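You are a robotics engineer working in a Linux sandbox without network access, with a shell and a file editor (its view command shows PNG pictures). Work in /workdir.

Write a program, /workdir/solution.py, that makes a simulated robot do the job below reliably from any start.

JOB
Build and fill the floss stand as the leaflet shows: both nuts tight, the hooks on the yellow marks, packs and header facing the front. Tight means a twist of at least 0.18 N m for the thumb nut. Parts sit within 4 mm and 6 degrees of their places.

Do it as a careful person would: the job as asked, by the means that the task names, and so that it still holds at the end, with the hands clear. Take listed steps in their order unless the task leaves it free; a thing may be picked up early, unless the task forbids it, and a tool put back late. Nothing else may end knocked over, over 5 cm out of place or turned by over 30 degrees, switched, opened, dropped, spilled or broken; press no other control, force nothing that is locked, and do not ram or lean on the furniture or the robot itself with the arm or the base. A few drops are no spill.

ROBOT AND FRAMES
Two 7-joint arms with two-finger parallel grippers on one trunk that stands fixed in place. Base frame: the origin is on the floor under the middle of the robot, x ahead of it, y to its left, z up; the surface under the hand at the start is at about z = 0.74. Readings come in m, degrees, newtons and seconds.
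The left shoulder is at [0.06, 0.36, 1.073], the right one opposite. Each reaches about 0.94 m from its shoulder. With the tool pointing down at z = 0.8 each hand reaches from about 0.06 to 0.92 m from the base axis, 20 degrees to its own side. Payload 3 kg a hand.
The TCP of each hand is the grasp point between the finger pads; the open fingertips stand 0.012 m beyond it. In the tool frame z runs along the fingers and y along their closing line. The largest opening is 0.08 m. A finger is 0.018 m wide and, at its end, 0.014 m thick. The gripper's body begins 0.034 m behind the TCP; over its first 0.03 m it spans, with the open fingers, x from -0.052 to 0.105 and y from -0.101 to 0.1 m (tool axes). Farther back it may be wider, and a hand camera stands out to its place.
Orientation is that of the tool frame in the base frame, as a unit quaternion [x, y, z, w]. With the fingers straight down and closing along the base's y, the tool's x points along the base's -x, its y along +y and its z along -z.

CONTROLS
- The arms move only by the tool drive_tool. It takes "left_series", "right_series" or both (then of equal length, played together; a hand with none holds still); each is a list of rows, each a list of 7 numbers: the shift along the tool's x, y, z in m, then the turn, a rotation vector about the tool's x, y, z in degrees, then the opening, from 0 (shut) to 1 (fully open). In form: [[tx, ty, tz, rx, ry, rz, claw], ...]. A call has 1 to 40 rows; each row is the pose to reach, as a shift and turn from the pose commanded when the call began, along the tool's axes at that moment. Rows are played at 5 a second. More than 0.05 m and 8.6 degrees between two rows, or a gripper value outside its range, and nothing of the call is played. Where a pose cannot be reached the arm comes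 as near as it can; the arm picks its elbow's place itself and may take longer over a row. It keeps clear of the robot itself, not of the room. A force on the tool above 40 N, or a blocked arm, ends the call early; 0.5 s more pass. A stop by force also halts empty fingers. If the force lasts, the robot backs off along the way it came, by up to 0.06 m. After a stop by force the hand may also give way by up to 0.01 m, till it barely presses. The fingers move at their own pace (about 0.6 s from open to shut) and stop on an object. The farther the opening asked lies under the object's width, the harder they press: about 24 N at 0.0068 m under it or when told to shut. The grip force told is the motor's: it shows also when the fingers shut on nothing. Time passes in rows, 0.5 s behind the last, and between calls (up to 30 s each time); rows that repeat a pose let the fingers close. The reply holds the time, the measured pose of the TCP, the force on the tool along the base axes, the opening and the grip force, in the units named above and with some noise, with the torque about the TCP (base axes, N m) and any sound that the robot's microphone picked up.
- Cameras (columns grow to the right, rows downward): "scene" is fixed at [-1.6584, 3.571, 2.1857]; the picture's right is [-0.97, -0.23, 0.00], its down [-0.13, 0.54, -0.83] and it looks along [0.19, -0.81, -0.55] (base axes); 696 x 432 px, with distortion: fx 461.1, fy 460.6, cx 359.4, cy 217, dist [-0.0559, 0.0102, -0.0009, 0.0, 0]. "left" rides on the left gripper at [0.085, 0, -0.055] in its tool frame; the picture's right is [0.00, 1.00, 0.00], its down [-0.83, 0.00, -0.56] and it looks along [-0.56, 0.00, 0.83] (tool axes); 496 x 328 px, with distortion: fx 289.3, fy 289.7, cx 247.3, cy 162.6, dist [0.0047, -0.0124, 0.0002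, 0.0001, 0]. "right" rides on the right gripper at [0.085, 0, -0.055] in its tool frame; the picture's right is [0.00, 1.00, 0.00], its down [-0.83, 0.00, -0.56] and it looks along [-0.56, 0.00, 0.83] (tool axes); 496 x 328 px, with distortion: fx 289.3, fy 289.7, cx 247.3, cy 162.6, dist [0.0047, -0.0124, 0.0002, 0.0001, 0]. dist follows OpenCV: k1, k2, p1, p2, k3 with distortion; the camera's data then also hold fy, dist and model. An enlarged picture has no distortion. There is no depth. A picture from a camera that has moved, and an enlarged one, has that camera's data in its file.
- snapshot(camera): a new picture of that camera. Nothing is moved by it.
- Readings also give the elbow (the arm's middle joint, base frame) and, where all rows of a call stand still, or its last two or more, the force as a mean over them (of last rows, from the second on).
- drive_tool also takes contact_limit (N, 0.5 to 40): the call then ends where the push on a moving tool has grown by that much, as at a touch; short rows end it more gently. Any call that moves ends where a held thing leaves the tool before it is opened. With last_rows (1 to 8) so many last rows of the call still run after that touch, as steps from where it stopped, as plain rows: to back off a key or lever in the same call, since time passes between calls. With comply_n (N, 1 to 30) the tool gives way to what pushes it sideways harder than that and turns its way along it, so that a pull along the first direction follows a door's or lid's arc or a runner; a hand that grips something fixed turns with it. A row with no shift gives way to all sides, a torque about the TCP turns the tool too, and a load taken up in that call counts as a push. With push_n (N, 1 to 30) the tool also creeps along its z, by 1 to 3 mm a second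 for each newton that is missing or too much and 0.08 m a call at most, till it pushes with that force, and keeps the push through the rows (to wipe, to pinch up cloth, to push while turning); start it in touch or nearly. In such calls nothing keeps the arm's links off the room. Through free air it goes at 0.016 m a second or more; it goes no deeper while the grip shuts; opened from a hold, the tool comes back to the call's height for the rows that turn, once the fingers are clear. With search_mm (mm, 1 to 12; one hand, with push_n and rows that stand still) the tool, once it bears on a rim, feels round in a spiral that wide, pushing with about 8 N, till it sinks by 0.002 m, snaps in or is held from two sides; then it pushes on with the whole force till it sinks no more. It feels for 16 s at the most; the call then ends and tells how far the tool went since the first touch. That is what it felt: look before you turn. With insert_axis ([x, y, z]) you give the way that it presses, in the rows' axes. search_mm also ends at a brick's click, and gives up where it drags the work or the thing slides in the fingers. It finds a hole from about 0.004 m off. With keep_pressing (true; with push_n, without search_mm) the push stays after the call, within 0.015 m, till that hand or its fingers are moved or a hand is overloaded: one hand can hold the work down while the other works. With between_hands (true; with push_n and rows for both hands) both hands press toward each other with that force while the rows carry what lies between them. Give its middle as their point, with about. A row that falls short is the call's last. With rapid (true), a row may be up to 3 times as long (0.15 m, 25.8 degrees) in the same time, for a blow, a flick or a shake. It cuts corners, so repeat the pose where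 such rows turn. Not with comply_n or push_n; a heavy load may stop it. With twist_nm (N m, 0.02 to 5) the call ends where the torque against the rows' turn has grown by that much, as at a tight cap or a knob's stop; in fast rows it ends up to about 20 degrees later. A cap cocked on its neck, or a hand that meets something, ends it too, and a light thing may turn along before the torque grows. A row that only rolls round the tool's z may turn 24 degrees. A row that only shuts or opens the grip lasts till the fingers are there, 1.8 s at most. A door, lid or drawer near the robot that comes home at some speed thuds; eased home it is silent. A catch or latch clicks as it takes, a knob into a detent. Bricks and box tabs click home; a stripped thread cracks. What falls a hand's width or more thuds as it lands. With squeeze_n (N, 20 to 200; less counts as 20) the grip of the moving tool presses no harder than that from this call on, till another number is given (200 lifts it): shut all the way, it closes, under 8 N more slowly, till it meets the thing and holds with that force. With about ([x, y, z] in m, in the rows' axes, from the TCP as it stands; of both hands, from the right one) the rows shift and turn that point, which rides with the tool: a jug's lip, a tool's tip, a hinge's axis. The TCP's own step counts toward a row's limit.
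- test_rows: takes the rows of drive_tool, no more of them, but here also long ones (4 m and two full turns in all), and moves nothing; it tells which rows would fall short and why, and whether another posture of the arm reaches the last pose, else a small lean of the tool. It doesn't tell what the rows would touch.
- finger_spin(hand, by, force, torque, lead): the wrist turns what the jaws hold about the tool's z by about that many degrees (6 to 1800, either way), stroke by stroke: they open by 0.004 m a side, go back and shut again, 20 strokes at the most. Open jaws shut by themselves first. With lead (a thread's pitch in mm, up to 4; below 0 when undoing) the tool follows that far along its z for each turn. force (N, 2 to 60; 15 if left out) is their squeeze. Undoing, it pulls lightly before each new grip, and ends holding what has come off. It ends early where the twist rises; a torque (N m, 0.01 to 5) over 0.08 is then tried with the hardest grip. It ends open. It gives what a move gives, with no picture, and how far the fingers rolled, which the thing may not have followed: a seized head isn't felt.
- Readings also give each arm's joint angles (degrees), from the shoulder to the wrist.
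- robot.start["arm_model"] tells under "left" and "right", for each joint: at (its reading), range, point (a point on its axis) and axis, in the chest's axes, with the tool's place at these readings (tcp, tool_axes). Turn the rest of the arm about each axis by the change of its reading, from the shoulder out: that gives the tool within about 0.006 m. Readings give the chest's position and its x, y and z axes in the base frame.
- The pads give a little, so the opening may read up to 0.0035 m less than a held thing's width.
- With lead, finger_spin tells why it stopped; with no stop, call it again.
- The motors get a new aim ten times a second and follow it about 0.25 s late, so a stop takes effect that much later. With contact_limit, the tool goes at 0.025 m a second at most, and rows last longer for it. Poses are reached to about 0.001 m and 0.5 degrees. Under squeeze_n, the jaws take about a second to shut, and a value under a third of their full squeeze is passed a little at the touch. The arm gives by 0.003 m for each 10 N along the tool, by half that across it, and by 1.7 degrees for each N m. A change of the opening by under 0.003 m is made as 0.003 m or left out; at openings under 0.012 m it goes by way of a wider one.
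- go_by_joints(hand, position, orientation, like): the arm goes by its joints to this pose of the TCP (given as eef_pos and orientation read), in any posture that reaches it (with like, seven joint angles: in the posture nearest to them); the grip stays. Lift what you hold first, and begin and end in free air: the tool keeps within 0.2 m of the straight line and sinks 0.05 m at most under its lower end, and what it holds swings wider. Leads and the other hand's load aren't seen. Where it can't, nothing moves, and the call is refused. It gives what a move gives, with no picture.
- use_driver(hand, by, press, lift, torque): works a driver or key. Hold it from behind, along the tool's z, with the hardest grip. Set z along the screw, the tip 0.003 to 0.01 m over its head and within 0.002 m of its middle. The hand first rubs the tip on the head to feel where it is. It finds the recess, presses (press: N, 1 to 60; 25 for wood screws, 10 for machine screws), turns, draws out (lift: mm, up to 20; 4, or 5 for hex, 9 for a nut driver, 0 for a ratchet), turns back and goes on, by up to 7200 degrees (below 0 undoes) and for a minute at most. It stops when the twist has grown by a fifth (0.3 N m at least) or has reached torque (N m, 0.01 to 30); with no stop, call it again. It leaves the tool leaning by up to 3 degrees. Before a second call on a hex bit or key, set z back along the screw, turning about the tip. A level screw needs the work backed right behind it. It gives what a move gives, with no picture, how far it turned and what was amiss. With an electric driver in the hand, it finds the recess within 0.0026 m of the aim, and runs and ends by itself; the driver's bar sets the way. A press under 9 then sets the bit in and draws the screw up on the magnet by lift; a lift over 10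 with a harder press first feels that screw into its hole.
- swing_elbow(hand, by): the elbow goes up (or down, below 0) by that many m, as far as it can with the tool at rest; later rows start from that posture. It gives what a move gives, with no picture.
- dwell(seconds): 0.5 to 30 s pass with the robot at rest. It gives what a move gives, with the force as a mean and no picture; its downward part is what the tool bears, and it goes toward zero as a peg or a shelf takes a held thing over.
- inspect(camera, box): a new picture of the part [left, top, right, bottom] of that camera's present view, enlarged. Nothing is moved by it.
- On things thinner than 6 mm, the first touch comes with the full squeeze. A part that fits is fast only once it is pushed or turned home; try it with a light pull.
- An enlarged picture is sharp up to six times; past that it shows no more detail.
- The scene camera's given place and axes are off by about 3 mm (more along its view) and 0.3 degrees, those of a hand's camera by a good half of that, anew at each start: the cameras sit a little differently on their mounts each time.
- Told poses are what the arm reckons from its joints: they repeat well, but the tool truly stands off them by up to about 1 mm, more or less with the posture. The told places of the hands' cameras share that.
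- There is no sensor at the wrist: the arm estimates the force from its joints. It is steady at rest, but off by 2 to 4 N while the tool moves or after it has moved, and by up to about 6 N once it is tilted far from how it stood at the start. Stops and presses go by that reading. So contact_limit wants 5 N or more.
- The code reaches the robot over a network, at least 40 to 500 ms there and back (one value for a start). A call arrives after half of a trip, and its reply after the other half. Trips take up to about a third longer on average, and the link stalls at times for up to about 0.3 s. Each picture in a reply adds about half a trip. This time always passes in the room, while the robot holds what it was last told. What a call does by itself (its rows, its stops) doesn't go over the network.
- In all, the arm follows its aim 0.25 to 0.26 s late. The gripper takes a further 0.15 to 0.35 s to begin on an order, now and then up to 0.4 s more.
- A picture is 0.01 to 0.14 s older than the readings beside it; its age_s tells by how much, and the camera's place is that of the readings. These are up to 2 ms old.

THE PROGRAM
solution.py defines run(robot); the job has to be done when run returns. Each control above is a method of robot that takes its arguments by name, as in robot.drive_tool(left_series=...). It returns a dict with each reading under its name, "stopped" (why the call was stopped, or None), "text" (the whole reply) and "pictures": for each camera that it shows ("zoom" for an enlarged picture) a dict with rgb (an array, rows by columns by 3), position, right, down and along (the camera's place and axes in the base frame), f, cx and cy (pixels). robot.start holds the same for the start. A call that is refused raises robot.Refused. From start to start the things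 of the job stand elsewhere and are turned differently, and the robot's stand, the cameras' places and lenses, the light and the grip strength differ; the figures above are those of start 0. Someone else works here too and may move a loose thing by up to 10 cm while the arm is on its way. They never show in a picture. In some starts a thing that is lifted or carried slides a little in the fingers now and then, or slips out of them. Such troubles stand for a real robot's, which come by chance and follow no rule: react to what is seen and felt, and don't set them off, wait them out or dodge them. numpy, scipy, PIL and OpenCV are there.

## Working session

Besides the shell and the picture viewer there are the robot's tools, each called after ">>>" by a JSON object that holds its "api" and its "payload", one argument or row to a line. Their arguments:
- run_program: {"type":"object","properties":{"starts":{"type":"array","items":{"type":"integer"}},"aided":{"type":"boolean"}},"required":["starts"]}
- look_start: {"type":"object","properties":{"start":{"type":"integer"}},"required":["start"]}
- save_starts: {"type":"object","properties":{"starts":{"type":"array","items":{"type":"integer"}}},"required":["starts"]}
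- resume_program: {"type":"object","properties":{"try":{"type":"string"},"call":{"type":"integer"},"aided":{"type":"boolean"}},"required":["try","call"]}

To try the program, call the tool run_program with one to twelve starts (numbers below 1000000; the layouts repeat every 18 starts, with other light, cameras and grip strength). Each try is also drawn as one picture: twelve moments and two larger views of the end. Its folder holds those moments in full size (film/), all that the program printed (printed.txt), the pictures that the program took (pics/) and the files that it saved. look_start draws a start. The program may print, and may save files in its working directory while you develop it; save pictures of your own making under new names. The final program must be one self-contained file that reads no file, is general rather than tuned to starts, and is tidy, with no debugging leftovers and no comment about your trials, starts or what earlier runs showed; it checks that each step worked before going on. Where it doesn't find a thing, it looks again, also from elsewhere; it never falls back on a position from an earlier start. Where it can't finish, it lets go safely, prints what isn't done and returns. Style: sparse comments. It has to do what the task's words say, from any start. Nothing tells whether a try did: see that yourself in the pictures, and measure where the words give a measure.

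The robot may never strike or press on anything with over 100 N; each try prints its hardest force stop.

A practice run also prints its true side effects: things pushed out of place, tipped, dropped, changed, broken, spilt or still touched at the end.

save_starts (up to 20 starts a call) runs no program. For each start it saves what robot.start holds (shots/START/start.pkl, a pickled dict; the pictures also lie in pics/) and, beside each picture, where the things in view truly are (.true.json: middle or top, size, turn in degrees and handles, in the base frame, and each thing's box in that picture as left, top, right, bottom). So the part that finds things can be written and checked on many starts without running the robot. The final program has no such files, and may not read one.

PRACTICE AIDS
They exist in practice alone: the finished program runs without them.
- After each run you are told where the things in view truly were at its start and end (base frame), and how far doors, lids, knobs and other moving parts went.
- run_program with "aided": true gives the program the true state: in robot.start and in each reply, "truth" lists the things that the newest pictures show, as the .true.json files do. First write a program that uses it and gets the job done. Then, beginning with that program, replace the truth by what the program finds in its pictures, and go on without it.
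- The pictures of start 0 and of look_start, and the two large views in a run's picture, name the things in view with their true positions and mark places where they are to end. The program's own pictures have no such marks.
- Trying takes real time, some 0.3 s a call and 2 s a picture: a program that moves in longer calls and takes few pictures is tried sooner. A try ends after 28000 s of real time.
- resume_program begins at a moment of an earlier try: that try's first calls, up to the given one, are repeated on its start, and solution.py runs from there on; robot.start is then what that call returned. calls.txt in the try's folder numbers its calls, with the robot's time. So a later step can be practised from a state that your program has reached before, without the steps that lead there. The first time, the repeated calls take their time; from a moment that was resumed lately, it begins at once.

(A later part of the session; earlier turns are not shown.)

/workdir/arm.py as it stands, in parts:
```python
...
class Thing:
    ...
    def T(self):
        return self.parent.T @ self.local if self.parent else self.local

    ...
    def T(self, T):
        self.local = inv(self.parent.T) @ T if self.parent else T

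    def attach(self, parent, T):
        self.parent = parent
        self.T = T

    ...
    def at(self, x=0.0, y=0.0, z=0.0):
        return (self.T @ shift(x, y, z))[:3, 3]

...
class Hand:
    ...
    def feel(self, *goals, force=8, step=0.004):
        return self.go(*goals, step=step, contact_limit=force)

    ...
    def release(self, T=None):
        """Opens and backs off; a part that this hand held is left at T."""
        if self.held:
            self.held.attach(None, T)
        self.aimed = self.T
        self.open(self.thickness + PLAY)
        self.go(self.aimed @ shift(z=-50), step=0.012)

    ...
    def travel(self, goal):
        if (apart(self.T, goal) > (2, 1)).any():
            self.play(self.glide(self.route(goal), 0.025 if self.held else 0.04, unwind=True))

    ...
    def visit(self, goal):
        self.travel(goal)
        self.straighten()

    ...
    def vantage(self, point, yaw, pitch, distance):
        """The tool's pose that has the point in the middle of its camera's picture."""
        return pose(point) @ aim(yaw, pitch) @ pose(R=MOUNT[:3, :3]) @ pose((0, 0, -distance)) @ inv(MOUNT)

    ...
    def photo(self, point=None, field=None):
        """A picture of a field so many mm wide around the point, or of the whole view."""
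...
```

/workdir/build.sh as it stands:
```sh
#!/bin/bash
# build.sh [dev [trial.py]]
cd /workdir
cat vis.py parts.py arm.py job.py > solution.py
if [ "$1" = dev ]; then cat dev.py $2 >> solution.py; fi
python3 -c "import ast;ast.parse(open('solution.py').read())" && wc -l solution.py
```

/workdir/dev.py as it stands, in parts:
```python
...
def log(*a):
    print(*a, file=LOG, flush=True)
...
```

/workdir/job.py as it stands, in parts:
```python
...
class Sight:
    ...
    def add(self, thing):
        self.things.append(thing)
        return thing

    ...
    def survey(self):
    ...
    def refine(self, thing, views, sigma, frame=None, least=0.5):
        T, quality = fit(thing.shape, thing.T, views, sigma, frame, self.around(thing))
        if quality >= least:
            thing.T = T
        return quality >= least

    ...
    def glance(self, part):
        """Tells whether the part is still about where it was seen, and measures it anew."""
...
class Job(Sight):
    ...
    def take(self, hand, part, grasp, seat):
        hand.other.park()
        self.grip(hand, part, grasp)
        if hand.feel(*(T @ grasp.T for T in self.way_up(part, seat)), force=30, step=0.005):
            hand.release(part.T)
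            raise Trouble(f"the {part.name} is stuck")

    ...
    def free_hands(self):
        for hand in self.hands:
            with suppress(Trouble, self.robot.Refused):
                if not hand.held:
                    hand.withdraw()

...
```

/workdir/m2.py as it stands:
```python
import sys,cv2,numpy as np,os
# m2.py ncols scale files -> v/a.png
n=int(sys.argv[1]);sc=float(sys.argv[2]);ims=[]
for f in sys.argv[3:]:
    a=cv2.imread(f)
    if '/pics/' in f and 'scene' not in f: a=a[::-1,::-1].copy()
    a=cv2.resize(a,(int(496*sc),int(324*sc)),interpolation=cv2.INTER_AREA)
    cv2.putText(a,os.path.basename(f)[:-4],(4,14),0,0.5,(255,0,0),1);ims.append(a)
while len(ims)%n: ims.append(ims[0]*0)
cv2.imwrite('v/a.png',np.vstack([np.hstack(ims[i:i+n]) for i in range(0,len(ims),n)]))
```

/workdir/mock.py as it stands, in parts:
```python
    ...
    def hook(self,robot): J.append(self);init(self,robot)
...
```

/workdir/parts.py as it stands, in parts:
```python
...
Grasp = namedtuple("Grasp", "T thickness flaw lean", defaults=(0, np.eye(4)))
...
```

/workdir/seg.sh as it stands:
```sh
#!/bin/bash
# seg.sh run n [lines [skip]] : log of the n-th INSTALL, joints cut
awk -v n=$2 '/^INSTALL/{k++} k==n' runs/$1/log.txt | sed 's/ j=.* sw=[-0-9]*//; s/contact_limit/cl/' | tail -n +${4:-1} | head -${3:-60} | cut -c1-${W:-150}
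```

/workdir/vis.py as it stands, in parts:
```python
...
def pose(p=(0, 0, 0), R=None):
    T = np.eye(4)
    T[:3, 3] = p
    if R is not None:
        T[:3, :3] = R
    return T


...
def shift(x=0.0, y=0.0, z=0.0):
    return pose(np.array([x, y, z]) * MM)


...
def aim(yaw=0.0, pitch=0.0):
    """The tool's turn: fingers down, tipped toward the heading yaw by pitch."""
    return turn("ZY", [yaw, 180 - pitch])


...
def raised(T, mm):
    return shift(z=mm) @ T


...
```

```bash
cd /workdir && sed -i 's/sed .s\/ j=/sed '"'"'s\/ posi=.*like=\\[[^]]*\\] orie=\\[[^]]*\\]\/\/; s\/ j=/' seg.sh && cat seg.sh | tail -1 && ./seg.sh 022_start8 5 90 | grep -v "^#.* dr\| go " | head -50
```

```text
awk -v n=$2 '/^INSTALL/{k++} k==n' runs/$1/log.txt | sed 's/ posi=.*like=\[[^]]*\] orie=\[[^]]*\]//; s/ j=.* sw=[-0-9]*//; s/contact_limit/cl/' | tail -n +${4:-1} | head -${3:-60} | cut -c1-${W:-150}
INSTALL nut from call 121
   fit45 NUT q=0.95 d=3.4 1.6 -0.0 r=-0.0 0.0 1.9 at=879.5 330.5 740.0
PLAN nut left cost 2.5 at [-1.41  0.81 20.84] z [ 0.38 -0.22 -0.9 ] t=27 relay None 1s
   fit46 NUT q=0.90 d=0.5 0.4 -0.6 r=0.0 0.2 0.2 at=880.0 330.9 739.4
   fit47 NUT q=0.97 d=1.1 -1.5 -0.0 r=0.0 0.0 1.7 at=601.1 -61.5 740.0
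PLAN nut right cost 2.8 at [ 0.   0.  17.5] z [-0.  0. -1.] t=27 relay None 3s
   fit48 NUT q=0.86 d=-0.3 0.2 -0.1 r=0.1 0.1 -0.2 at=600.8 -61.3 739.9
   fit49 POST q=0.66 d=0.1 -0.4 0.0 r=-0.0 -0.0 0.0 at=765.3 -126.2 748.0
   fit50 POST q=0.97 d=0.5 0.3 -0.5 r=-0.0 0.0 0.0 at=765.6 -125.5 747.5
   fit51 NUT q=0.33 d=0.2 -1.5 -1.4 r=-0.3 -0.0 0.0 at=765.0 -127.4 928.5
   fit52 NUT q=0.33 d=0.2 -1.5 -1.4 r=-0.4 -0.2 0.0 at=765.0 -127.4 928.5
   fit53 BASE q=0.75 d=0.2 -1.6 -0.0 r=0.0 0.0 0.1 at=763.4 -0.4 740.0
   fit54 POST q=0.77 d=1.3 -0.3 -0.1 r=0.0 0.0 0.0 at=764.9 -125.7 747.9
   fit55 POST q=0.79 d=1.4 -0.4 0.3 r=0.0 0.0 0.0 at=764.9 -125.8 748.3
   fit56 NUT q=0.00 d=-0.0 -0.0 -0.0 r=-0.0 -0.0 -0.0 at=680.2 -459.7 1082.8
   fit57 NUT q=0.00 d=-0.0 -0.0 -0.0 r=-0.0 -0.0 -0.0 at=680.2 -459.7 1082.8
   fit58 BASE q=0.75 d=2.0 -2.2 -0.0 r=0.0 0.0 0.0 at=763.5 -0.6 740.0
   fit59 POST q=0.79 d=1.2 -0.3 0.1 r=0.0 0.0 0.0 at=764.9 -125.9 748.1
   fit60 POST q=0.78 d=1.2 0.1 -0.2 r=0.0 0.0 0.0 at=764.9 -125.5 747.8
   fit61 NUT q=0.00 d=-0.0 -0.0 -0.0 r=-0.0 -0.0 -0.0 at=680.2 -459.7 1082.8
   fit62 NUT q=0.00 d=-0.0 -0.0 -0.0 r=-0.0 -0.0 -0.0 at=680.2 -459.7 1082.8
   fit63 BASE q=0.75 d=2.2 -2.0 -0.0 r=0.0 0.0 -0.0 at=763.7 -0.6 740.0
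   fit64 POST q=0.79 d=1.3 -0.2 -0.1 r=0.0 0.0 0.0 at=765.1 -125.8 747.9
   fit65 POST q=0.79 d=1.3 -0.2 -0.0 r=0.0 0.0 0.0 at=765.1 -125.8 748.0
   fit66 NUT q=0.00 d=-0.0 -0.0 -0.0 r=-0.0 -0.0 -0.0 at=680.2 -459.7 1082.8
   fit67 NUT q=0.00 d=-0.0 -0.0 -0.0 r=-0.0 -0.0 -0.0 at=680.2 -459.7 1082.8
   fit68 BASE q=0.75 d=1.9 2.3 -0.0 r=0.0 0.0 -0.0 at=763.6 -0.3 740.0
SAY Trying again: the nut could not be lined up
PLAN nut right cost 1.8 at [-0.  -0.  17.5] z [ 0.  0. -1.] t=27 relay None 0s
   fit69 POST q=0.41 d=7.7 -0.2 -0.3 r=-0.0 -0.0 0.0 at=771.5 -125.5 747.7
   fit70 POST q=0.97 d=1.3 0.6 -0.0 r=-0.0 0.0 -0.0 at=765.1 -124.7 748.0
   fit71 NUT q=0.62 d=-7.2 5.5 0.6 r=0.7 -0.3 0.0 at=757.2 -119.9 930.0
   fit72 POST q=0.95 d=0.8 1.0 -0.0 r=-0.0 0.0 0.0 at=764.6 -124.3 748.0
   fit73 POST q=0.48 d=1.4 -0.4 0.0 r=-0.0 -0.0 0.0 at=765.2 -125.7 748.0
   fit74 NUT q=0.81 d=5.7 -5.4 -0.5 r=-0.3 0.0 -0.0 at=769.4 -130.8 928.1
   fit75 POST q=0.63 d=1.4 -0.4 0.0 r=-0.0 -0.0 0.0 at=765.2 -125.7 748.0
```

```bash
cd /workdir && r=runs/022_start8; python3 m2.py 3 0.9 $r/fit042_0.jpg $r/fit042_1.jpg $r/fit051_0.jpg $r/fit051_1.jpg $r/fit071_0.jpg $r/fit071_1.jpg; ./seg.sh 022_start8 5 190 | grep -v "^#.* dr\| go " | tail -n +51 | head -20
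```

```text
(no output)
```

View /workdir/v/a.png

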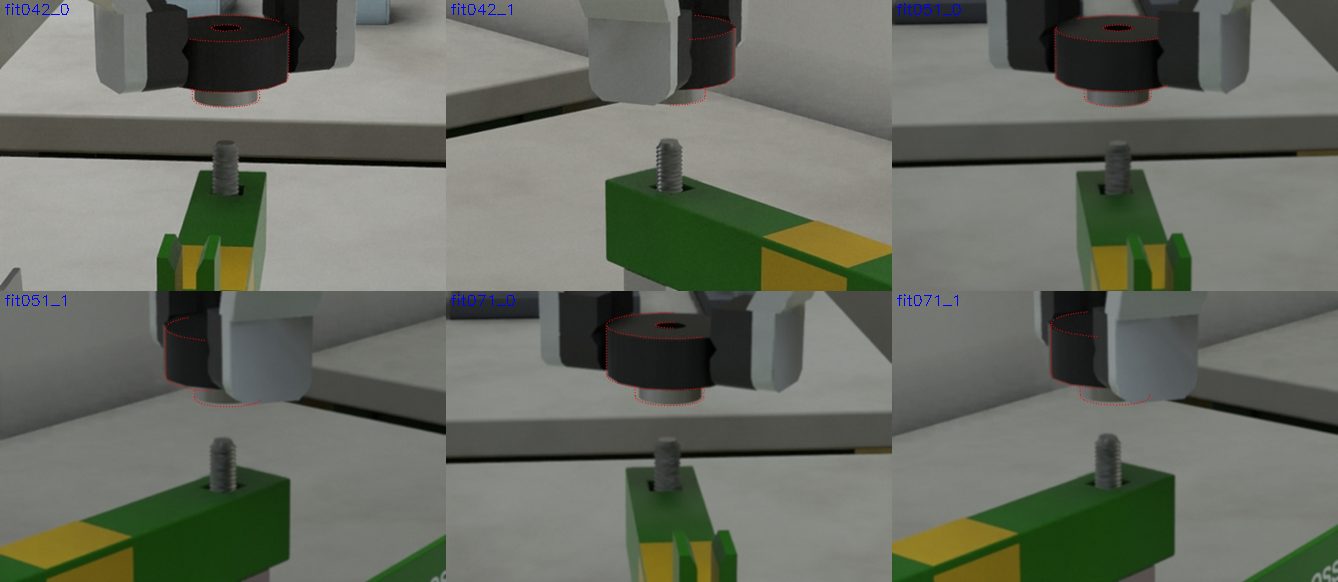

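```bash
cd /workdir && ./seg.sh 022_start1 12 24; ./seg.sh 022_start10 12 20 | tail -n +4; ./seg.sh 022_start2 12 70 | grep -v " go " | tail -n +12 | head -40
```

```text
INSTALL header from call 368
#369 dr l17  680.2 459.8 1099.3 F=0 -1 -0 w=18.9 
#370 go l0 680.3 459.7 1099.1 F=1 -2 0 w=18.9 
#371 dr r15  742.0 -209.0 930.5 F=-1 -1 -1 w=17.4 
#372 go r0 741.9 -209.1 930.5 F=-0 0 -1 w=17.4 
   fit137 HEADER_HOLDER q=0.93 d=1.3 2.1 -0.0 r=0.0 -0.0 0.0 at=866.1 -192.1 740.0
   fit138 HEADER_HOLDER q=0.94 d=-0.0 0.0 -0.0 r=0.0 -0.0 -0.0 at=866.1 -192.1 740.0
   fit139 HEADER q=0.78 d=0.2 -1.6 -0.2 r=0.1 -0.4 0.1 at=866.3 -193.7 743.8
PLAN header right cost 4.8 at [  0. -50.  76.] z [ 0.    0.26 -0.97] t=2.5 relay None 1s
#374 dr r1  742.1 -209.5 930.3 F=0 -1 -1 w=17.4 
#375 dr r15  854.2 -259.0 867.0 F=-1 -0 0 w=17.4 
#376 go r0 854.3 -258.7 867.1 F=-0 -0 -0 w=17.4 
   fit140 HEADER q=0.80 d=0.5 0.2 0.1 r=0.1 0.3 -0.2 at=866.6 -193.4 743.9
#378 dr r1  856.8 -254.5 849.0 F=-0 -0 1 w=17.4 
#379 dr r7 cont=10 861.4 -249.1 835.1 F=-1 -1 2 w=17.4 STOP row 7 (right hand): touch
SAY Trying again: the fingers met something at the header
#380 dr r10 cont=15 855.4 -263.4 882.2 F=-1 -2 -0 w=17.4 
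#381 dr r15  744.0 -208.6 929.3 F=-1 0 -2 w=17.4 
#382 go r0 744.1 -208.6 929.2 F=-2 -1 -1 w=17.4 
   fit141 HEADER_HOLDER q=0.93 d=-0.6 -0.0 -0.0 r=0.0 -0.0 0.0 at=865.5 -192.1 740.0
   fit142 HEADER_HOLDER q=0.93 d=-0.0 0.0 -0.0 r=0.0 -0.0 -0.0 at=865.5 -192.1 740.0
   fit143 HEADER q=0.73 d=0.5 -0.2 -0.1 r=-0.0 0.7 0.5 at=866.6 -193.6 743.8
PLAN header right cost 5.1 at [  0. -25.  76.] z [ 0.    0.26 -0.97] t=2.5 relay None 1s
#384 dr r16  852.9 -234.6 866.3 F=-2 -0 0 w=17.4 
#384 dr r13  775.3 -295.8 930.9 F=1 1 -1 w=17.5 
   fit123 HEADER_HOLDER q=0.91 d=1.6 0.6 -0.0 r=0.0 -0.0 -0.0 at=886.6 -241.2 740.0
   fit124 HEADER_HOLDER q=0.91 d=0.0 -0.0 -0.0 r=0.0 -0.0 -0.0 at=886.6 -241.2 740.0
   fit125 HEADER q=0.55 d=-0.2 -0.1 -0.2 r=0.0 -0.3 -0.1 at=886.4 -241.2 743.8
PLAN header right cost 7.2 at [ 0.  0. 76.] z [ 0.    0.26 -0.97] t=2.5 relay None 0s
#386 dr r1  775.2 -295.7 930.5 F=1 1 -1 w=17.5 
#387 dr r15  866.1 -265.4 865.5 F=1 -1 -1 w=17.5 
   fit126 HEADER q=0.69 d=2.2 -0.0 -0.0 r=-0.2 -0.2 -0.1 at=888.8 -241.4 743.8
#389 dr r1  869.5 -258.3 848.7 F=2 0 -1 w=17.5 
#390 dr r7 cont=10 873.1 -253.3 832.8 F=2 -1 2 w=17.5 STOP row 7 (right hand): touch
SAY Trying again: the fingers met something at the header
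#391 dr r10 cont=15 867.0 -269.4 878.1 F=2 2 -3 w=17.5 
#392 dr r15  776.8 -295.3 928.2 F=1 1 -2 w=17.5 
   fit127 HEADER_HOLDER q=0.91 d=0.5 0.2 -0.0 r=0.0 -0.0 0.1 at=887.1 -240.9 740.0
   fit128 HEADER_HOLDER q=0.91 d=-0.0 0.0 -0.0 r=0.0 -0.0 -0.0 at=887.1 -240.9 740.0
   fit129 HEADER q=0.70 d=-0.2 0.0 -0.2 r=0.1 0.0 0.8 at=889.1 -241.2 743.6
PLAN header right cost 7.5 at [ 0.  0. 76.] z [ 0.    0.26 -0.97] t=2.5 relay None 0s
#429 dr r7 cont=10 831.3 -350.1 819.5 F=-0 -0 4 w=19.4 
#430 dr r1  831.3 -350.2 819.7 F=-0 -0 3 w=19.4 
#431 dr r1  830.0 -351.1 819.5 F=-2 -1 4 w=19.4 
#432 dr r1  831.4 -350.2 819.8 F=-1 1 4 w=19.4 
#433 dr r1  831.1 -350.3 819.8 F=-1 1 4 w=2.5 
#434 dr r7 cont=30 830.7 -350.2 849.7 F=-0 -2 2 w=2.5 
#435 dr r24  762.7 -26.5 1014.9 F=-0 -1 2 w=2.5 
#436 dr l12  697.9 202.1 1080.2 F=-0 3 -1 w=17.5 
   fit142 BAR q=0.81 d=2.2 -0.5 -0.5 r=0.0 -0.0 -0.1 at=765.7 -1.4 887.5
#439 dr l9  532.5 49.0 1040.9 F=0 2 0 w=17.5 
   fit143 BAR q=0.92 d=2.3 -0.3 -0.7 r=-0.1 -0.0 0.0 at=765.7 -1.4 887.3
   fit144 HEADER q=0.85 d=-2.1 -1.3 0.5 r=0.7 -0.7 -0.3 at=761.9 -1.5 939.8
#442 dr r1  765.2 -25.3 1014.0 F=1 -2 3 w=2.5 
#443 dr r1  765.3 -25.3 1013.5 F=0 -1 2 w=2.5 
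#444 dr r1  765.2 -25.4 1012.3 F=0 -2 2 w=2.5 
#445 dr r8 cont=25 765.7 -25.1 987.6 F=-2 -1 10 w=2.5 
#446 dr r1  765.7 -25.2 987.5 F=-1 -1 2 w=18.5 
#447 dr r5  766.3 -36.9 1031.7 F=0 -1 3 w=18.5 
   fit145 ? q=0.88 d=2.0 0.1 -0.7 r=-0.0 0.1 -0.1 at=-0.3 0.6 1.2
   fit146 HEADER q=0.89 d=1.7 -0.9 2.9 r=-0.2 3.1 -0.1 at=762.9 -2.0 914.5
#449 dr l12  679.5 459.3 1100.4 F=-1 0 -1 w=17.5 
#451 dr r11  578.0 -86.5 1091.2 F=2 -0 3 w=18.5 
   fit147 ? q=0.90 d=1.1 0.2 -0.0 r=-0.0 0.0 0.0 at=0.6 -0.5 0.4
   fit148 HEADER q=0.96 d=3.9 0.6 -0.3 r=0.2 0.5 0.1 at=767.0 -0.3 911.2
#453 dr r9  577.6 86.4 1092.3 F=1 -0 2 w=18.5 
   fit149 ? q=0.90 d=1.4 0.9 0.2 r=0.0 0.0 0.0 at=1.1 1.0 0.4
   fit150 HEADER q=0.99 d=3.4 -0.4 0.2 r=0.1 0.8 -0.2 at=766.3 -1.3 911.7
CONFIRM header False
SAY Trying again: the header does not sit right
#455 dr r10  644.7 50.4 1048.1 F=-0 -0 2 w=18.5 
#458 dr r5  735.7 -126.4 1047.1 F=1 0 4 w=18.5 
   rank7 header 2s [0.57 at 767 -1 954 up -0.1 0.0 1.0] [0.28 at 711 2 750 up 1.0 0.0 0.0] [0.28 at 711 2 750 up 1.0 -0.0 -0.0]
#460 dr r4  739.7 -94.7 1121.1 F=2 -1 1 w=18.5 
#462 dr r5  675.6 31.1 1121.8 F=-0 -1 1 w=18.5 
   rank8 header 0s [0.65 at 767 -1 952 up -0.0 0.0 1.0]
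   fit151 ? q=0.86 d=1.3 -0.2 0.4 r=0.0 0.1 -0.0 at=-0.4 0.6 1.8
   fit152 HEADER q=0.69 d=2.8 0.2 -0.6 r=-0.3 2.0 -0.2 at=764.8 -1.0 910.9
CONFIRM header True
SAY The stand is built and filled.
#465 dr r14  679.3 -460.3 1099.6 F=0 -1 2 w=18.5 
```

```bash
cd /workdir && r=runs/022_start2; python3 m2.py 2 1.4 $r/fit144_0.jpg $r/fit144_1.jpg $r/fit146_0.jpg $r/fit150_0.jpg; ./seg.sh 022_start8 12 90 | grep -v " go " | tail -n 16
```

```text
#383 dr l9  532.6 49.3 1041.6 F=-2 -0 1 w=19.2 
   fit141 BAR q=0.92 d=2.8 -0.2 -1.4 r=-0.1 -0.0 0.0 at=766.4 -0.6 886.6
   fit142 HEADER q=0.89 d=-1.9 0.9 1.4 r=0.2 0.1 -0.2 at=760.5 0.3 938.5
#386 dr r1  764.4 -25.9 1012.2 F=-0 -0 2 w=3.0 
#387 dr r1  765.2 -26.0 1011.8 F=-0 -0 2 w=3.0 
#388 dr r1  765.2 -26.1 1012.1 F=-0 -0 2 w=3.0 
#389 dr r8 cont=25 764.8 -26.0 987.3 F=-1 -1 9 w=2.7 
#390 dr r1  764.7 -26.0 987.3 F=-1 -1 2 w=18.6 
#391 dr r5  764.7 -39.1 1030.6 F=-0 -1 -0 w=18.6 
   fit143 ? q=0.85 d=1.8 -1.0 -0.1 r=0.0 0.0 0.0 at=1.8 -0.6 -0.0
   fit144 HEADER q=0.91 d=0.4 -1.6 1.9 r=-0.9 -0.1 0.2 at=764.1 -2.5 913.5
CONFIRM header True
SAY The stand is built and filled.
#393 dr l12  679.1 460.6 1099.7 F=-1 1 1 w=19.2 
#395 dr r15  681.7 -460.1 1097.7 F=-1 0 1 w=18.6 
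cpu 63.380598883000005
```

View /workdir/v/a.png

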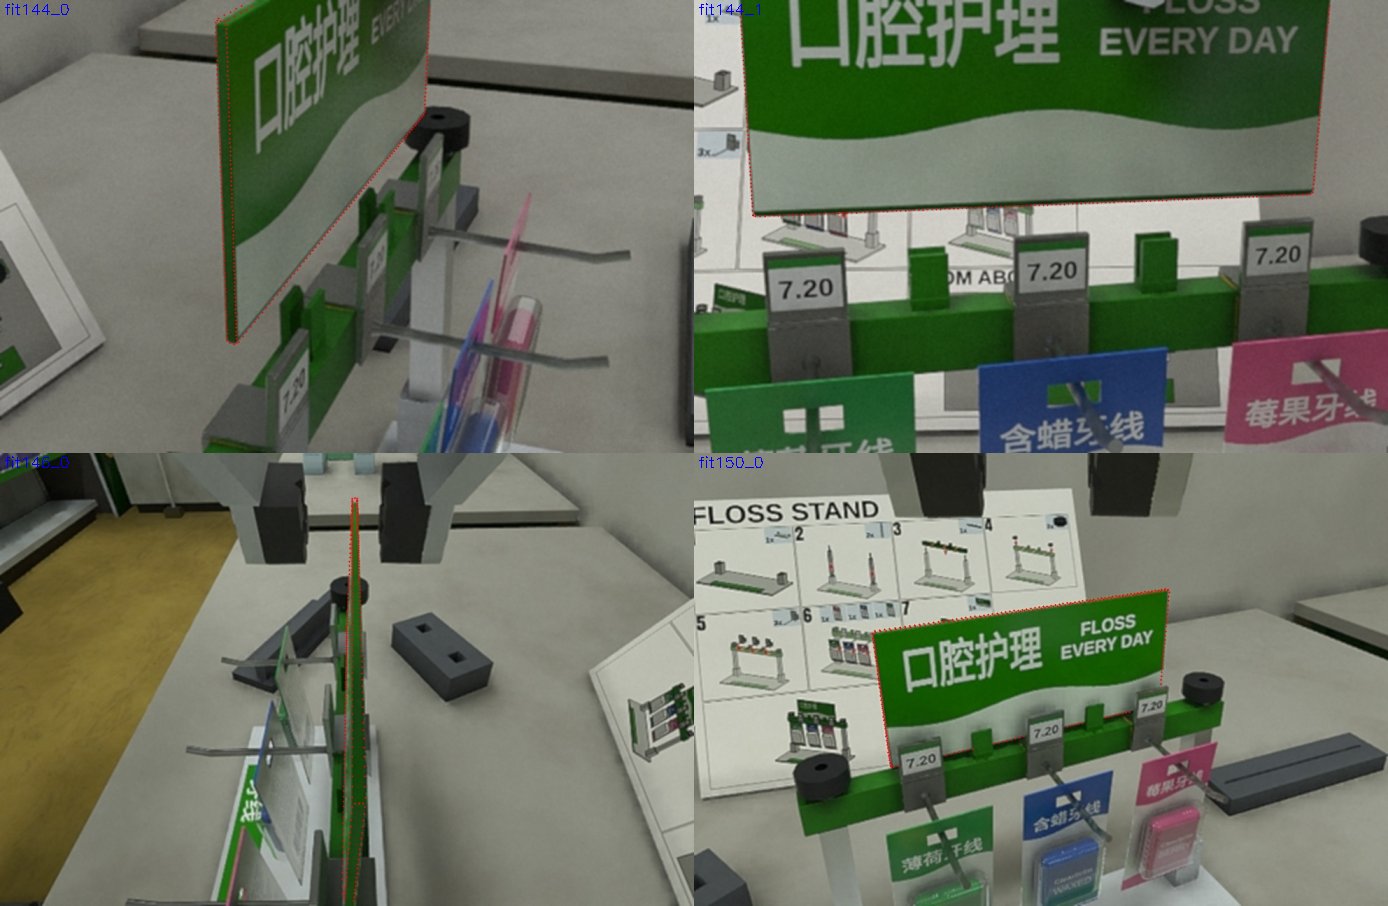

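```bash
cd /workdir && grep -B4 "fell short" runs/022_start10/log.txt | sed 's/posi=.*orie=\[[^]]*\]//' | cut -c1-170; grep -B9 "did not go in" runs/022_start1/log.txt | grep -v " go "| cut -c1-120; grep -h "SAY\|rank\|^PLAN hook\|^PLAN bar\|left the tool" runs/022_start2/log.txt runs/022_start10/log.txt | grep -v "header" | sed 's/ j=.* sw=[-0-9]*//' | cut -c1-200; tail -qn1 runs/022*/log.txt
```

```text
#152 go r0  590.8 -73.6 1055.0 F=1 -1 -2 w=31.5 j=28 10 0 107 1 63 -0 sw=0 
   fit51 BASE q=0.75 d=1.7 -0.4 -0.0 r=-0.0 0.0 -0.1 at=763.1 -0.8 740.0
#154 dr r7  582.0 135.6 1097.8 F=1 -1 -3 w=31.5 j=46 24 0 85 -17 61 61 sw=-2 
   NOTE right hand out of reach, approached as far as the arm can: row 7 (row 7: the arm would meet the other arm; short by 0.023 m and 4.0 degrees)
SAY Trying again: the right hand was held up (it fell short)
#196 dr l11  782.1 108.7 1028.4 F=1 -2 1 w=43.4 j=37 49 -44 68 72 84 -107 sw=-34 
   fit73 POST q=0.44 d=-5.4 0.5 0.0 r=0.0 -0.0 -0.0 at=758.5 -126.7 748.0
   fit74 NUT q=0.51 d=1.9 2.8 0.8 r=-0.3 0.1 0.0 at=766.0 -124.5 929.8
#199 dr r1  759.3 -123.6 946.4 F=-0 -0 -1 w=27.0 j=16 42 4 76 -3 63 -40 sw=-3 
#200 dr r1  758.4 -123.9 946.3 F=-1 -0 -0 w=27.0 j=16 41 4 76 -3 63 -40 sw=-3 
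#201 dr r1  758.5 -125.1 946.1 F=-1 -0 0 w=27.0 j=16 41 4 76 -3 63 -40 sw=-3 
#202 dr r10 cont=5 759.4 -123.8 935.8 F=-0 -1 1 w=27.0 j=16 42 4 76 -3 62 -40 sw=-3 STOP row 9 (right hand): touch
#203 dr r3  759.1 -124.8 946.2 F=-0 0 -0 w=27.0 j=16 42 4 76 -3 63 -40 sw=-3 
PLAN bar right cost 2.3 at [ 0.  0. 18.] z [ 0.    0.14 -0.99] t=16 relay None 0s
SAY Trying again: the nut could not be lined up
PLAN hook left cost 7.0 at [-9.  0. 19.] z [ 0.   -0.31 -0.95] t=3 relay None 0s
PLAN hook left cost 4.9 at [-9.  0. 19.] z [ 0.   -0.31 -0.95] t=3 relay None 0s
PLAN hook left cost 4.4 at [-9.  0. 19.] z [ 0.   -0.1  -0.99] t=3 relay None 0s
#265 dr l19  708.1 93.5 1020.7 F=0 1 1 w=0.0 STOP row 16 (left hand): the held thing left the tool; the commanded pose is now the measured one
SAY Trying again: the hook slipped out of the fingers
   rank1 hook 2s [0.53 at 668 111 765 up 0.2 -0.0 1.0] [0.53 at 668 111 765 up 0.2 0.0 1.0] [0.52 at 668 111 766 up 0.2 0.0 1.0]
   rank2 hook 2s [0.50 at 667 111 766 up 0.2 -0.0 1.0] [0.50 at 667 111 766 up 0.2 -0.0 1.0] [0.50 at 667 111 766 up 0.2 -0.0 1.0]
PLAN hook left cost 10.5 at [-9.    6.93 20.  ] z [-0.   -0.87 -0.5 ] t=3 relay None 0s
#282 dr l7 cont=30 691.5 119.3 812.7 F=0 4 -2 w=0.0 STOP row 6 (left hand): the held thing left the tool; the commanded pose is now the measured one
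SAY Trying again: the hook slipped out of the fingers
   rank3 hook 2s [0.53 at 668 115 765 up 0.1 0.0 1.0] [0.53 at 668 115 765 up 0.1 -0.0 1.0] [0.53 at 667 115 765 up 0.2 -0.0 1.0]
   rank4 hook 2s [0.49 at 668 115 765 up 0.1 -0.0 1.0] [0.49 at 668 115 765 up 0.1 -0.0 1.0] [0.49 at 668 115 765 up 0.1 -0.0 1.0]
PLAN hook left cost 9.0 at [-9.    6.93 20.  ] z [-0.   -0.87 -0.5 ] t=3 relay None 0s
#301 dr l7 cont=30 690.0 121.7 820.9 F=0 3 -2 w=0.0 STOP row 7 (left hand): the held thing left the tool; the commanded pose is now the measured one
SAY Trying again: the hook slipped out of the fingers
   rank5 hook 2s [0.53 at 665 115 765 up 0.2 0.0 1.0] [0.53 at 665 115 765 up 0.2 -0.0 1.0] [0.53 at 665 115 765 up 0.2 -0.0 1.0]
   rank6 hook 2s [0.47 at 665 115 766 up 0.2 -0.0 1.0] [0.46 at 665 115 766 up 0.2 -0.0 1.0] [0.46 at 665 115 766 up 0.2 -0.0 1.0]
PLAN hook left cost 8.7 at [-9.    5.95 21.35] z [-0.   -0.74 -0.67] t=3 relay None 0s
SAY The stand is built and filled.
PLAN bar left cost 2.3 at [ 0.  0. 18.] z [-0.   -0.14 -0.99] t=16 relay None 0s
#79 dr l12  692.9 19.8 930.6 F=1 -1 -0 w=0.0 STOP row 8 (left hand): the held thing left the tool; the commanded pose is now the measured one
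SAY Trying again: the bar slipped out of the fingers
   rank1 bar 4s [0.51 at 668 13 766 up -0.0 0.0 1.0] [0.51 at 668 13 766 up 0.0 -0.0 1.0] [0.51 at 668 13 766 up 0.0 -0.0 1.0]
   rank2 bar 2s [0.56 at 668 13 766 up -0.0 -0.0 1.0] [0.56 at 668 13 766 up 0.0 0.0 1.0] [0.56 at 668 13 766 up 0.0 0.0 1.0]
PLAN bar right cost 3.8 at [ 0.  0. 18.] z [ 0.    0.14 -0.99] t=16 relay None 0s
SAY Trying again: the nut is not where it was
   rank3 nut 1s [0.72 at 821 346 747 up 0.0 -0.0 1.0] [0.72 at 821 346 747 up -0.0 -0.0 1.0] [0.72 at 821 346 747 up -0.0 0.0 1.0]
   rank4 nut 2s [0.65 at 822 347 747 up 0.0 -0.0 1.0] [0.65 at 822 347 747 up 0.0 0.0 1.0] [0.64 at 822 347 747 up -0.0 0.0 1.0]
SAY Trying again: the right hand was held up (it fell short)
PLAN hook left cost 6.7 at [-9.  0. 19.] z [ 0.   -0.31 -0.95] t=3 relay None 0s
PLAN hook left cost 4.9 at [-9.  0. 19.] z [ 0.   -0.31 -0.95] t=3 relay None 0s
PLAN hook left cost 4.6 at [-9.  0. 19.] z [ 0.   -0.1  -0.99] t=3 relay None 0s
cpu 69.01652459099999
cpu 126.01942899999999
cpu 295.85310021400005
cpu 63.380598883000005
```

```bash
cd /workdir && r=runs/022_start2; grep -B12 "fell short" runs/022_start10/log.txt | sed 's/posi=.*orie=\[[^]]*\]//' | cut -c1-110 | head -8; sed -n '/^#27[3-9]\|^#28[0-3]\|^#29[6-9]\|^#30[01]\|^#31[5-9]\|^#32[0-2]/p' $r/log.txt | sed 's/posi=.*orie=\[[^]]*\]//'| cut -c1-120; grep -A8 "^PLAN hook left cost 10.5" $r/log.txt | grep fit;  python3 m2.py 2 1.2 $r/rank01_0.jpg $r/rank02_0.jpg $r/rank02_1.jpg $r/$(grep -A8 "^PLAN hook left cost 10.5" $r/log.txt | grep -o "fit[0-9]*" | awk '{printf "fit%03d_0.jpg", substr($0,4)}')
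```

```text
#147 dr r8  580.5 145.8 1098.6 F=1 0 -2 w=31.5 j=30 28 24 82 -30 66 69 sw=-14 
   NOTE right hand out of reach, approached as far as the arm can: row 8 (row 8: the arm would meet the other 
   fit47 POST q=1.00 d=0.3 2.6 -0.0 r=-0.0 -0.0 -0.0 at=763.4 125.3 748.0
#149 dr r2  581.2 149.3 1100.1 F=1 -1 -2 w=31.5 j=25 29 30 80 -34 67 72 sw=-18 
   fit48 POST q=1.00 d=0.6 2.5 0.0 r=0.0 -0.0 -0.0 at=763.7 125.1 748.0
   fit49 NUT q=0.00 d=0.0 0.0 -0.0 r=0.0 0.0 0.0 at=680.5 460.3 1082.2
   fit50 NUT q=0.00 d=0.0 0.0 -0.0 r=0.0 0.0 0.0 at=680.5 460.3 1082.2
#151 dr r7  590.7 -73.7 1055.2 F=1 0 -1 w=31.5 j=-9 13 40 107 -9 63 6 sw=-10 
#274 dr l5  632.7 201.4 933.4 F=-0 1 -1 w=19.1 j=19 18 -4 117 2 46 -8 sw=-1 
#276 dr l24  690.9 161.2 812.0 F=0 3 -2 w=19.1 j=8 45 -3 100 80 62 29 sw=-4 
#278 dr l1  693.1 145.7 802.9 F=2 4 -0 w=19.1 j=8 46 -2 99 81 62 29 sw=-4 
#279 dr l7 cont=10 694.8 118.9 787.1 F=1 4 -0 w=19.1 j=10 49 -0 96 83 59 29 sw=-2 
#280 dr l1  694.7 118.6 787.2 F=1 4 -0 w=19.1 j=10 49 -0 96 82 59 30 sw=-3 
#281 dr l1  695.0 118.9 787.4 F=1 4 -0 w=3.1 j=10 49 -0 96 82 59 30 sw=-3 
#282 dr l7 cont=30 691.5 119.3 812.7 F=0 4 -2 w=0.0 j=10 45 -0 99 82 59 31 sw=-3 STOP row 6 (left hand): the held thing 
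#283 dr l1  691.3 119.2 812.7 F=0 4 -2 w=19.1 j=10 45 -0 99 82 60 31 sw=-3 
#296 dr l7 cont=10 694.4 122.2 786.5 F=2 5 -1 w=19.1 j=9 49 0 97 82 59 30 sw=-2 
#297 dr l1  694.4 122.7 787.9 F=2 5 -2 w=19.1 j=9 49 0 97 82 59 29 sw=-2 
#298 dr l1  694.9 122.1 786.7 F=2 4 -1 w=19.1 j=9 49 0 97 82 59 29 sw=-2 
#299 dr l1  695.0 122.1 786.7 F=2 4 -1 w=19.1 j=9 49 0 96 82 59 30 sw=-2 
#300 dr l1  694.9 121.0 786.6 F=2 4 -1 w=3.1 j=9 49 0 96 82 59 30 sw=-2 
#301 dr l7 cont=30 690.0 121.7 820.9 F=0 3 -2 w=0.0 j=9 44 0 100 81 59 32 sw=-2 STOP row 7 (left hand): the held thing l
#315 dr l7 cont=10 691.8 122.7 788.9 F=0 4 1 w=19.1 j=12 44 2 102 79 43 35 sw=-2 
#316 dr l1  691.9 122.6 789.1 F=0 4 1 w=19.1 j=12 44 2 101 78 44 35 sw=-2 
#317 dr l1  690.7 123.0 788.9 F=1 4 1 w=19.1 j=12 44 2 102 79 44 34 sw=-2 
#318 dr l1  691.5 122.8 788.2 F=0 4 1 w=19.1 j=12 44 2 101 79 44 35 sw=-2 
#319 dr l1  691.2 122.7 789.0 F=1 3 1 w=3.1 j=12 44 2 102 79 44 35 sw=-2 
#320 dr l8 cont=30 686.0 122.2 823.5 F=2 4 -2 w=1.6 j=12 39 2 105 77 44 38 sw=-2 
#321 dr l15  754.3 79.9 961.6 F=1 4 0 w=1.6 j=14 39 -0 85 58 59 70 sw=-4 
#322 dr r14  752.2 -140.2 1069.9 F=1 -1 3 w=42.7 j=-6 32 22 80 20 65 -87 sw=-10 
   fit100 HOOK q=0.93 d=0.8 1.0 -0.0 r=-0.3 0.3 -0.2 at=706.3 111.0 769.1
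```

View /workdir/v/a.png

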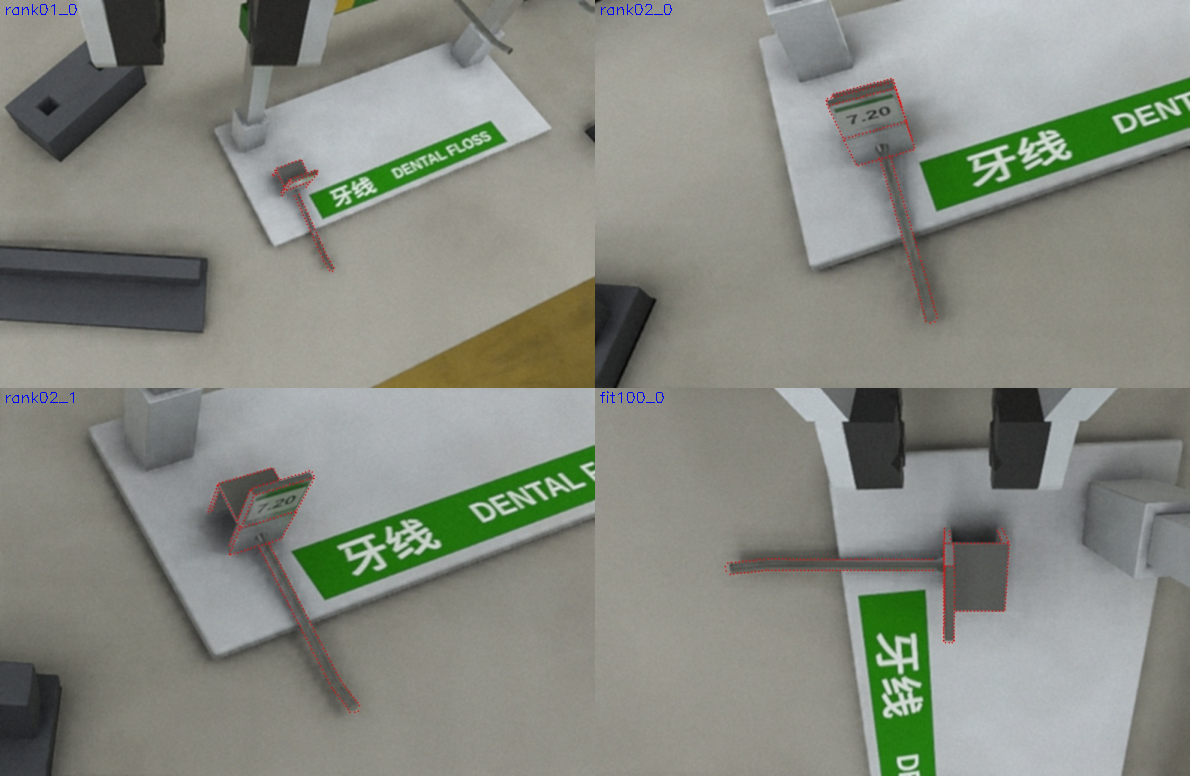

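```bash
cd /workdir && sed -n 278,284p runs/022_start2/calls.txt | cut -c1-150; cat > trial.py <<'EOF'
def trial(robot):
    job = Job(robot); L, R = job.hands
    L.opening = 0
    p = L.T[:3, 3].copy()
    R.travel(pose((0.55, -0.2, 1.08)) @ aim())
    R.travel(R.vantage(p + [0, 0, .02], 60, 35, 0.3))
    R.photo(p + [0, 0, .015], 110)
    for k in range(5):
        L.feel(raised(L.aimed, 10), force=30, step=0.005)
        R.photo(p + [0, 0, .015 + .006 * k], 110)
EOF
./build.sh dev trial.py
```

```text
278 899.0 s drive_tool
279 901.2 s drive_tool
280 902.3 s drive_tool
281 903.6 s drive_tool
282 905.3 s drive_tool
283 906.7 s drive_tool
284 909.6 s drive_tool
1550 solution.py
```

>>> {"api": "resume_program", "payload": {
  "try": "022_start2",
  "call": 281,
  "aided": true
}}

```text
start 2: the program ran to its end; ended at 922 s after 16 calls; force stops 0; side effects: none; picture: runs/023_start2/film.png
truly, at the start (base frame, m): stand post middle [0.855, 0.286, 0.831], turned -63.0 degrees; stand post middle [0.885, 0.227, 0.831], turned -63.0 degrees; cross bar middle [0.609, -0.001, 0.759], turned -81.0 degrees; display hook middle [0.693, 0.372, 0.78], turned -117.0 degrees; mint floss pack middle [0.612, -0.302, 0.8], turned -88.0 degrees; waxed floss pack middle [0.615, -0.382, 0.8], turned -88.0 degrees; berry floss pack middle [0.61, -0.222, 0.8], turned -88.0 degrees; header card middle [0.831, -0.325, 0.784], turned -92.0 degrees; pack holder middle [0.62, -0.302, 0.75], turned -88.0 degrees; header holder middle [0.831, -0.325, 0.75], turned -92.0 degrees; stand base middle [0.725, 0.0, 0.764], turned -90.0 degrees
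truly, at the end (base frame, m): stand post middle [0.765, 0.125, 0.833], turned -91.0 degrees; cross bar middle [0.765, 0.0, 0.907], turned -90.0 degrees; display hook middle [0.671, 0.114, 0.766], turned -93.0 degrees; display hook middle [0.727, -0.001, 0.91], turned -90.0 degrees; display hook middle [0.727, -0.076, 0.909], turned -90.0 degrees; thumb nut middle [0.765, 0.125, 0.916], turned -124.0 degrees; stand base middle [0.725, 0.0, 0.764], turned -90.0 degrees; hook holder middle [0.689, 0.304, 0.76], turned -117.0 degrees; post block middle [0.87, 0.256, 0.758], turned -63.0 degrees; pack holder middle [0.62, -0.302, 0.75], turned -88.0 degrees; leaflet middle [1.104, 0.01, 0.873], turned -101.0 degrees
```

```bash
cd /workdir && cut -c1-130 runs/023_start2/log.txt; python3 m2.py 3 0.85 $(ls runs/023_start2/pics/*zoom*.png | tail -6)
```

```text
#1 dr r8  550.1 -199.9 1080.3 F=2 -2 3 w=42.7 j=6 -6 12 124 1 62 17 sw=1 
#2 dr r11  605.1 -35.7 918.7 F=0 -1 2 w=42.7 j=-10 26 43 127 27 4 -62 sw=-15 
#4 dr l2 cont=30 694.8 118.8 797.9 F=1 3 -3 w=3.1 j=10 48 -0 97 82 59 31 sw=-3 
#6 dr l2 cont=30 694.6 119.0 807.8 F=0 3 -3 w=0.0 j=10 46 -0 98 82 60 31 sw=-3 STOP row 2 (left hand): the held thing left the too
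#8 dr l2 cont=30 694.2 119.0 817.7 F=1 2 -3 w=0.0 j=10 45 -0 99 81 60 32 sw=-3 
#10 dr l2 cont=30 694.6 118.8 827.8 F=1 3 -3 w=0.0 j=10 44 -0 99 81 60 33 sw=-3 
#12 dr l2 cont=30 694.4 118.9 837.4 F=1 4 -2 w=0.0 j=10 43 -0 100 80 60 33 sw=-3 
cpu 0.23013020900000014
```

View /workdir/v/a.png

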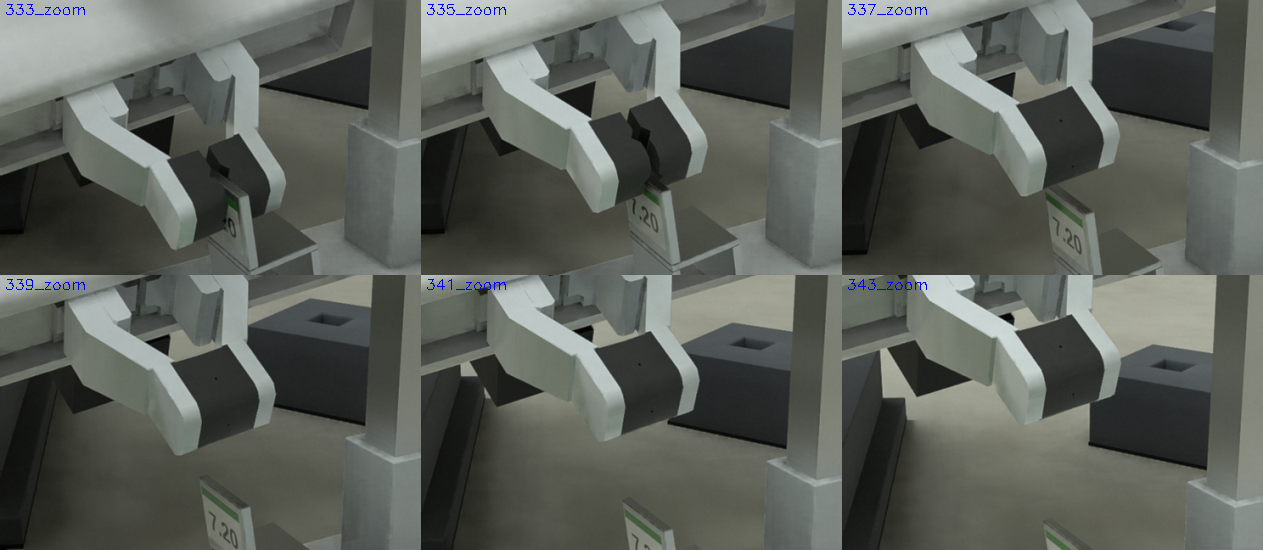

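```bash
cd /workdir && cat > trial.py <<'EOF'
def trial(robot):
    job = Job(robot); job.survey(); L, R = job.hands
    steps = job.steps(); hook, seat = steps[7]
    for pitch, z in ((60, 20), (48, 21), (30, 20)):
        job.glance(hook)
        g = Grasp(shift(-9, 0, 16) @ aim(-90, pitch) @ shift(z=-8), 3)
        try:
            job.take(L, hook, g, seat)
            r = robot.dwell(seconds=1); log("force", r["left_finger_force"])
            R.visit(R.vantage(hook.at(), 80, 35, 0.4)); job.refine(hook, [R.photo(hook.at(-30), 170)], (3, 3, 3, 2, 2, 2), least=2)
            L.feel(hook.holder.T @ hook.slot @ g.T, force=6); L.release(hook.holder.T @ hook.slot); hook.attach(hook.holder, hook.T)
        except Trouble as t:
            log(t); job.free_hands(); hook.attach(hook.holder, hook.holder.T @ hook.slot); job.add(hook)
EOF
./build.sh dev trial.py
```

```text
1553 solution.py
```

>>> {"api": "run_program", "payload": {
  "starts": [8],
  "aided": true
}}

```text
start 8: the program ran to its end; ended at 145 s after 76 calls; force stops 0; side effects: none; picture: runs/024_start8/film.png
truly, at the start (base frame, m): stand post middle [0.857, 0.237, 0.831], turned -70.0 degrees; stand post middle [0.88, 0.175, 0.831], turned -70.0 degrees; cross bar middle [0.592, -0.014, 0.759], turned -93.0 degrees; display hook middle [0.64, 0.332, 0.78], turned -93.0 degrees; display hook middle [0.636, 0.27, 0.78], turned -93.0 degrees; display hook middle [0.633, 0.208, 0.78], turned -93.0 degrees; mint floss pack middle [0.632, -0.305, 0.8], turned -112.0 degrees; waxed floss pack middle [0.603, -0.379, 0.8], turned -112.0 degrees; berry floss pack middle [0.662, -0.23, 0.8], turned -112.0 degrees; header card middle [0.83, -0.273, 0.784], turned -85.0 degrees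; thumb nut middle [0.775, 0.423, 0.748], turned -75.0 degrees; thumb nut middle [0.88, 0.331, 0.748], turned -114.0 degrees; pack holder middle [0.64, -0.307, 0.75], turned -112.0 degrees; hook holder middle [0.663, 0.269, 0.76], turned -93.0 degrees; stand base middle [0.725, 0.0, 0.764], turned -90.0 degrees; header holder middle [0.83, -0.273, 0.75], turned -85.0 degrees
truly, at the end (base frame, m): stand post middle [0.857, 0.237, 0.831], turned -70.0 degrees; stand post middle [0.88, 0.175, 0.831], turned -70.0 degrees; cross bar middle [0.592, -0.014, 0.759], turned -93.0 degrees; display hook middle [0.638, 0.333, 0.779], turned -93.0 degrees; display hook middle [0.635, 0.27, 0.779], turned -93.0 degrees; display hook middle [0.632, 0.208, 0.779], turned -93.0 degrees; mint floss pack middle [0.632, -0.305, 0.8], turned -112.0 degrees; waxed floss pack middle [0.603, -0.379, 0.8], turned -112.0 degrees; berry floss pack middle [0.662, -0.23, 0.8], turned -112.0 degrees; header card middle [0.83, -0.273, 0.784], turned -85.0 degrees; thumb nut middle [0.775, 0.423, 0.748], turned -75.0 degrees; thumb nut middle [0.88, 0.331, 0.748], turned -114.0 degrees; hook holder middle [0.662, 0.269, 0.76], turned -93.0 degrees; stand base middle [0.725, 0.0, 0.764], turned -90.0 degrees; post block middle [0.869, 0.206, 0.758], turned -70.0 degrees; pack holder middle [0.64, -0.307, 0.75], turned -112.0 degrees
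```

```bash
cd /workdir && grep -A30 "HOOK q" runs/024_start8/log.txt | grep -v " go " | grep "cont=30\|force\|HOOK q\|slip\|CRASH" | sed 's/ j=.* sw=[-0-9]*//'| cut -c1-130
```

```text
   fit13 HOOK q=0.78 d=-0.1 0.4 0.0 r=0.1 0.4 -0.4 at=676.9 329.8 780.6
   fit14 HOOK q=0.87 d=1.0 0.9 -0.6 r=0.0 -0.1 0.0 at=677.9 330.7 780.1
#28 dr l8 cont=30 665.2 338.1 834.0 F=-1 -0 0 w=3.0 
force 32.2
   fit15 HOOK q=0.89 d=0.8 0.1 0.5 r=-0.0 -0.1 0.1 at=675.9 330.6 815.1
   fit18 HOOK q=0.77 d=-0.6 -1.5 -0.1 r=0.0 0.1 -0.0 at=675.8 329.4 780.5
   fit19 HOOK q=0.92 d=0.9 1.5 -0.6 r=-0.0 -1.0 -0.5 at=676.9 330.7 780.3
#50 dr l8 cont=30 663.9 337.5 836.0 F=-1 -0 -0 w=3.0 
force 32.1
   fit20 HOOK q=0.94 d=0.6 0.3 -0.7 r=0.0 0.1 0.0 at=674.9 331.2 814.8
   fit23 HOOK q=0.80 d=-0.5 -1.4 -0.1 r=0.0 -0.2 -0.2 at=675.5 329.8 780.5
   fit24 HOOK q=0.86 d=0.3 0.8 -0.1 r=0.1 -0.7 -0.4 at=675.9 330.4 780.7
#69 dr l7 cont=30 662.5 334.9 837.2 F=0 -1 -2 w=2.4 
force 31.9
   fit25 HOOK q=0.94 d=0.5 0.2 -0.0 r=-0.2 -0.1 0.1 at=673.7 330.6 815.0
```

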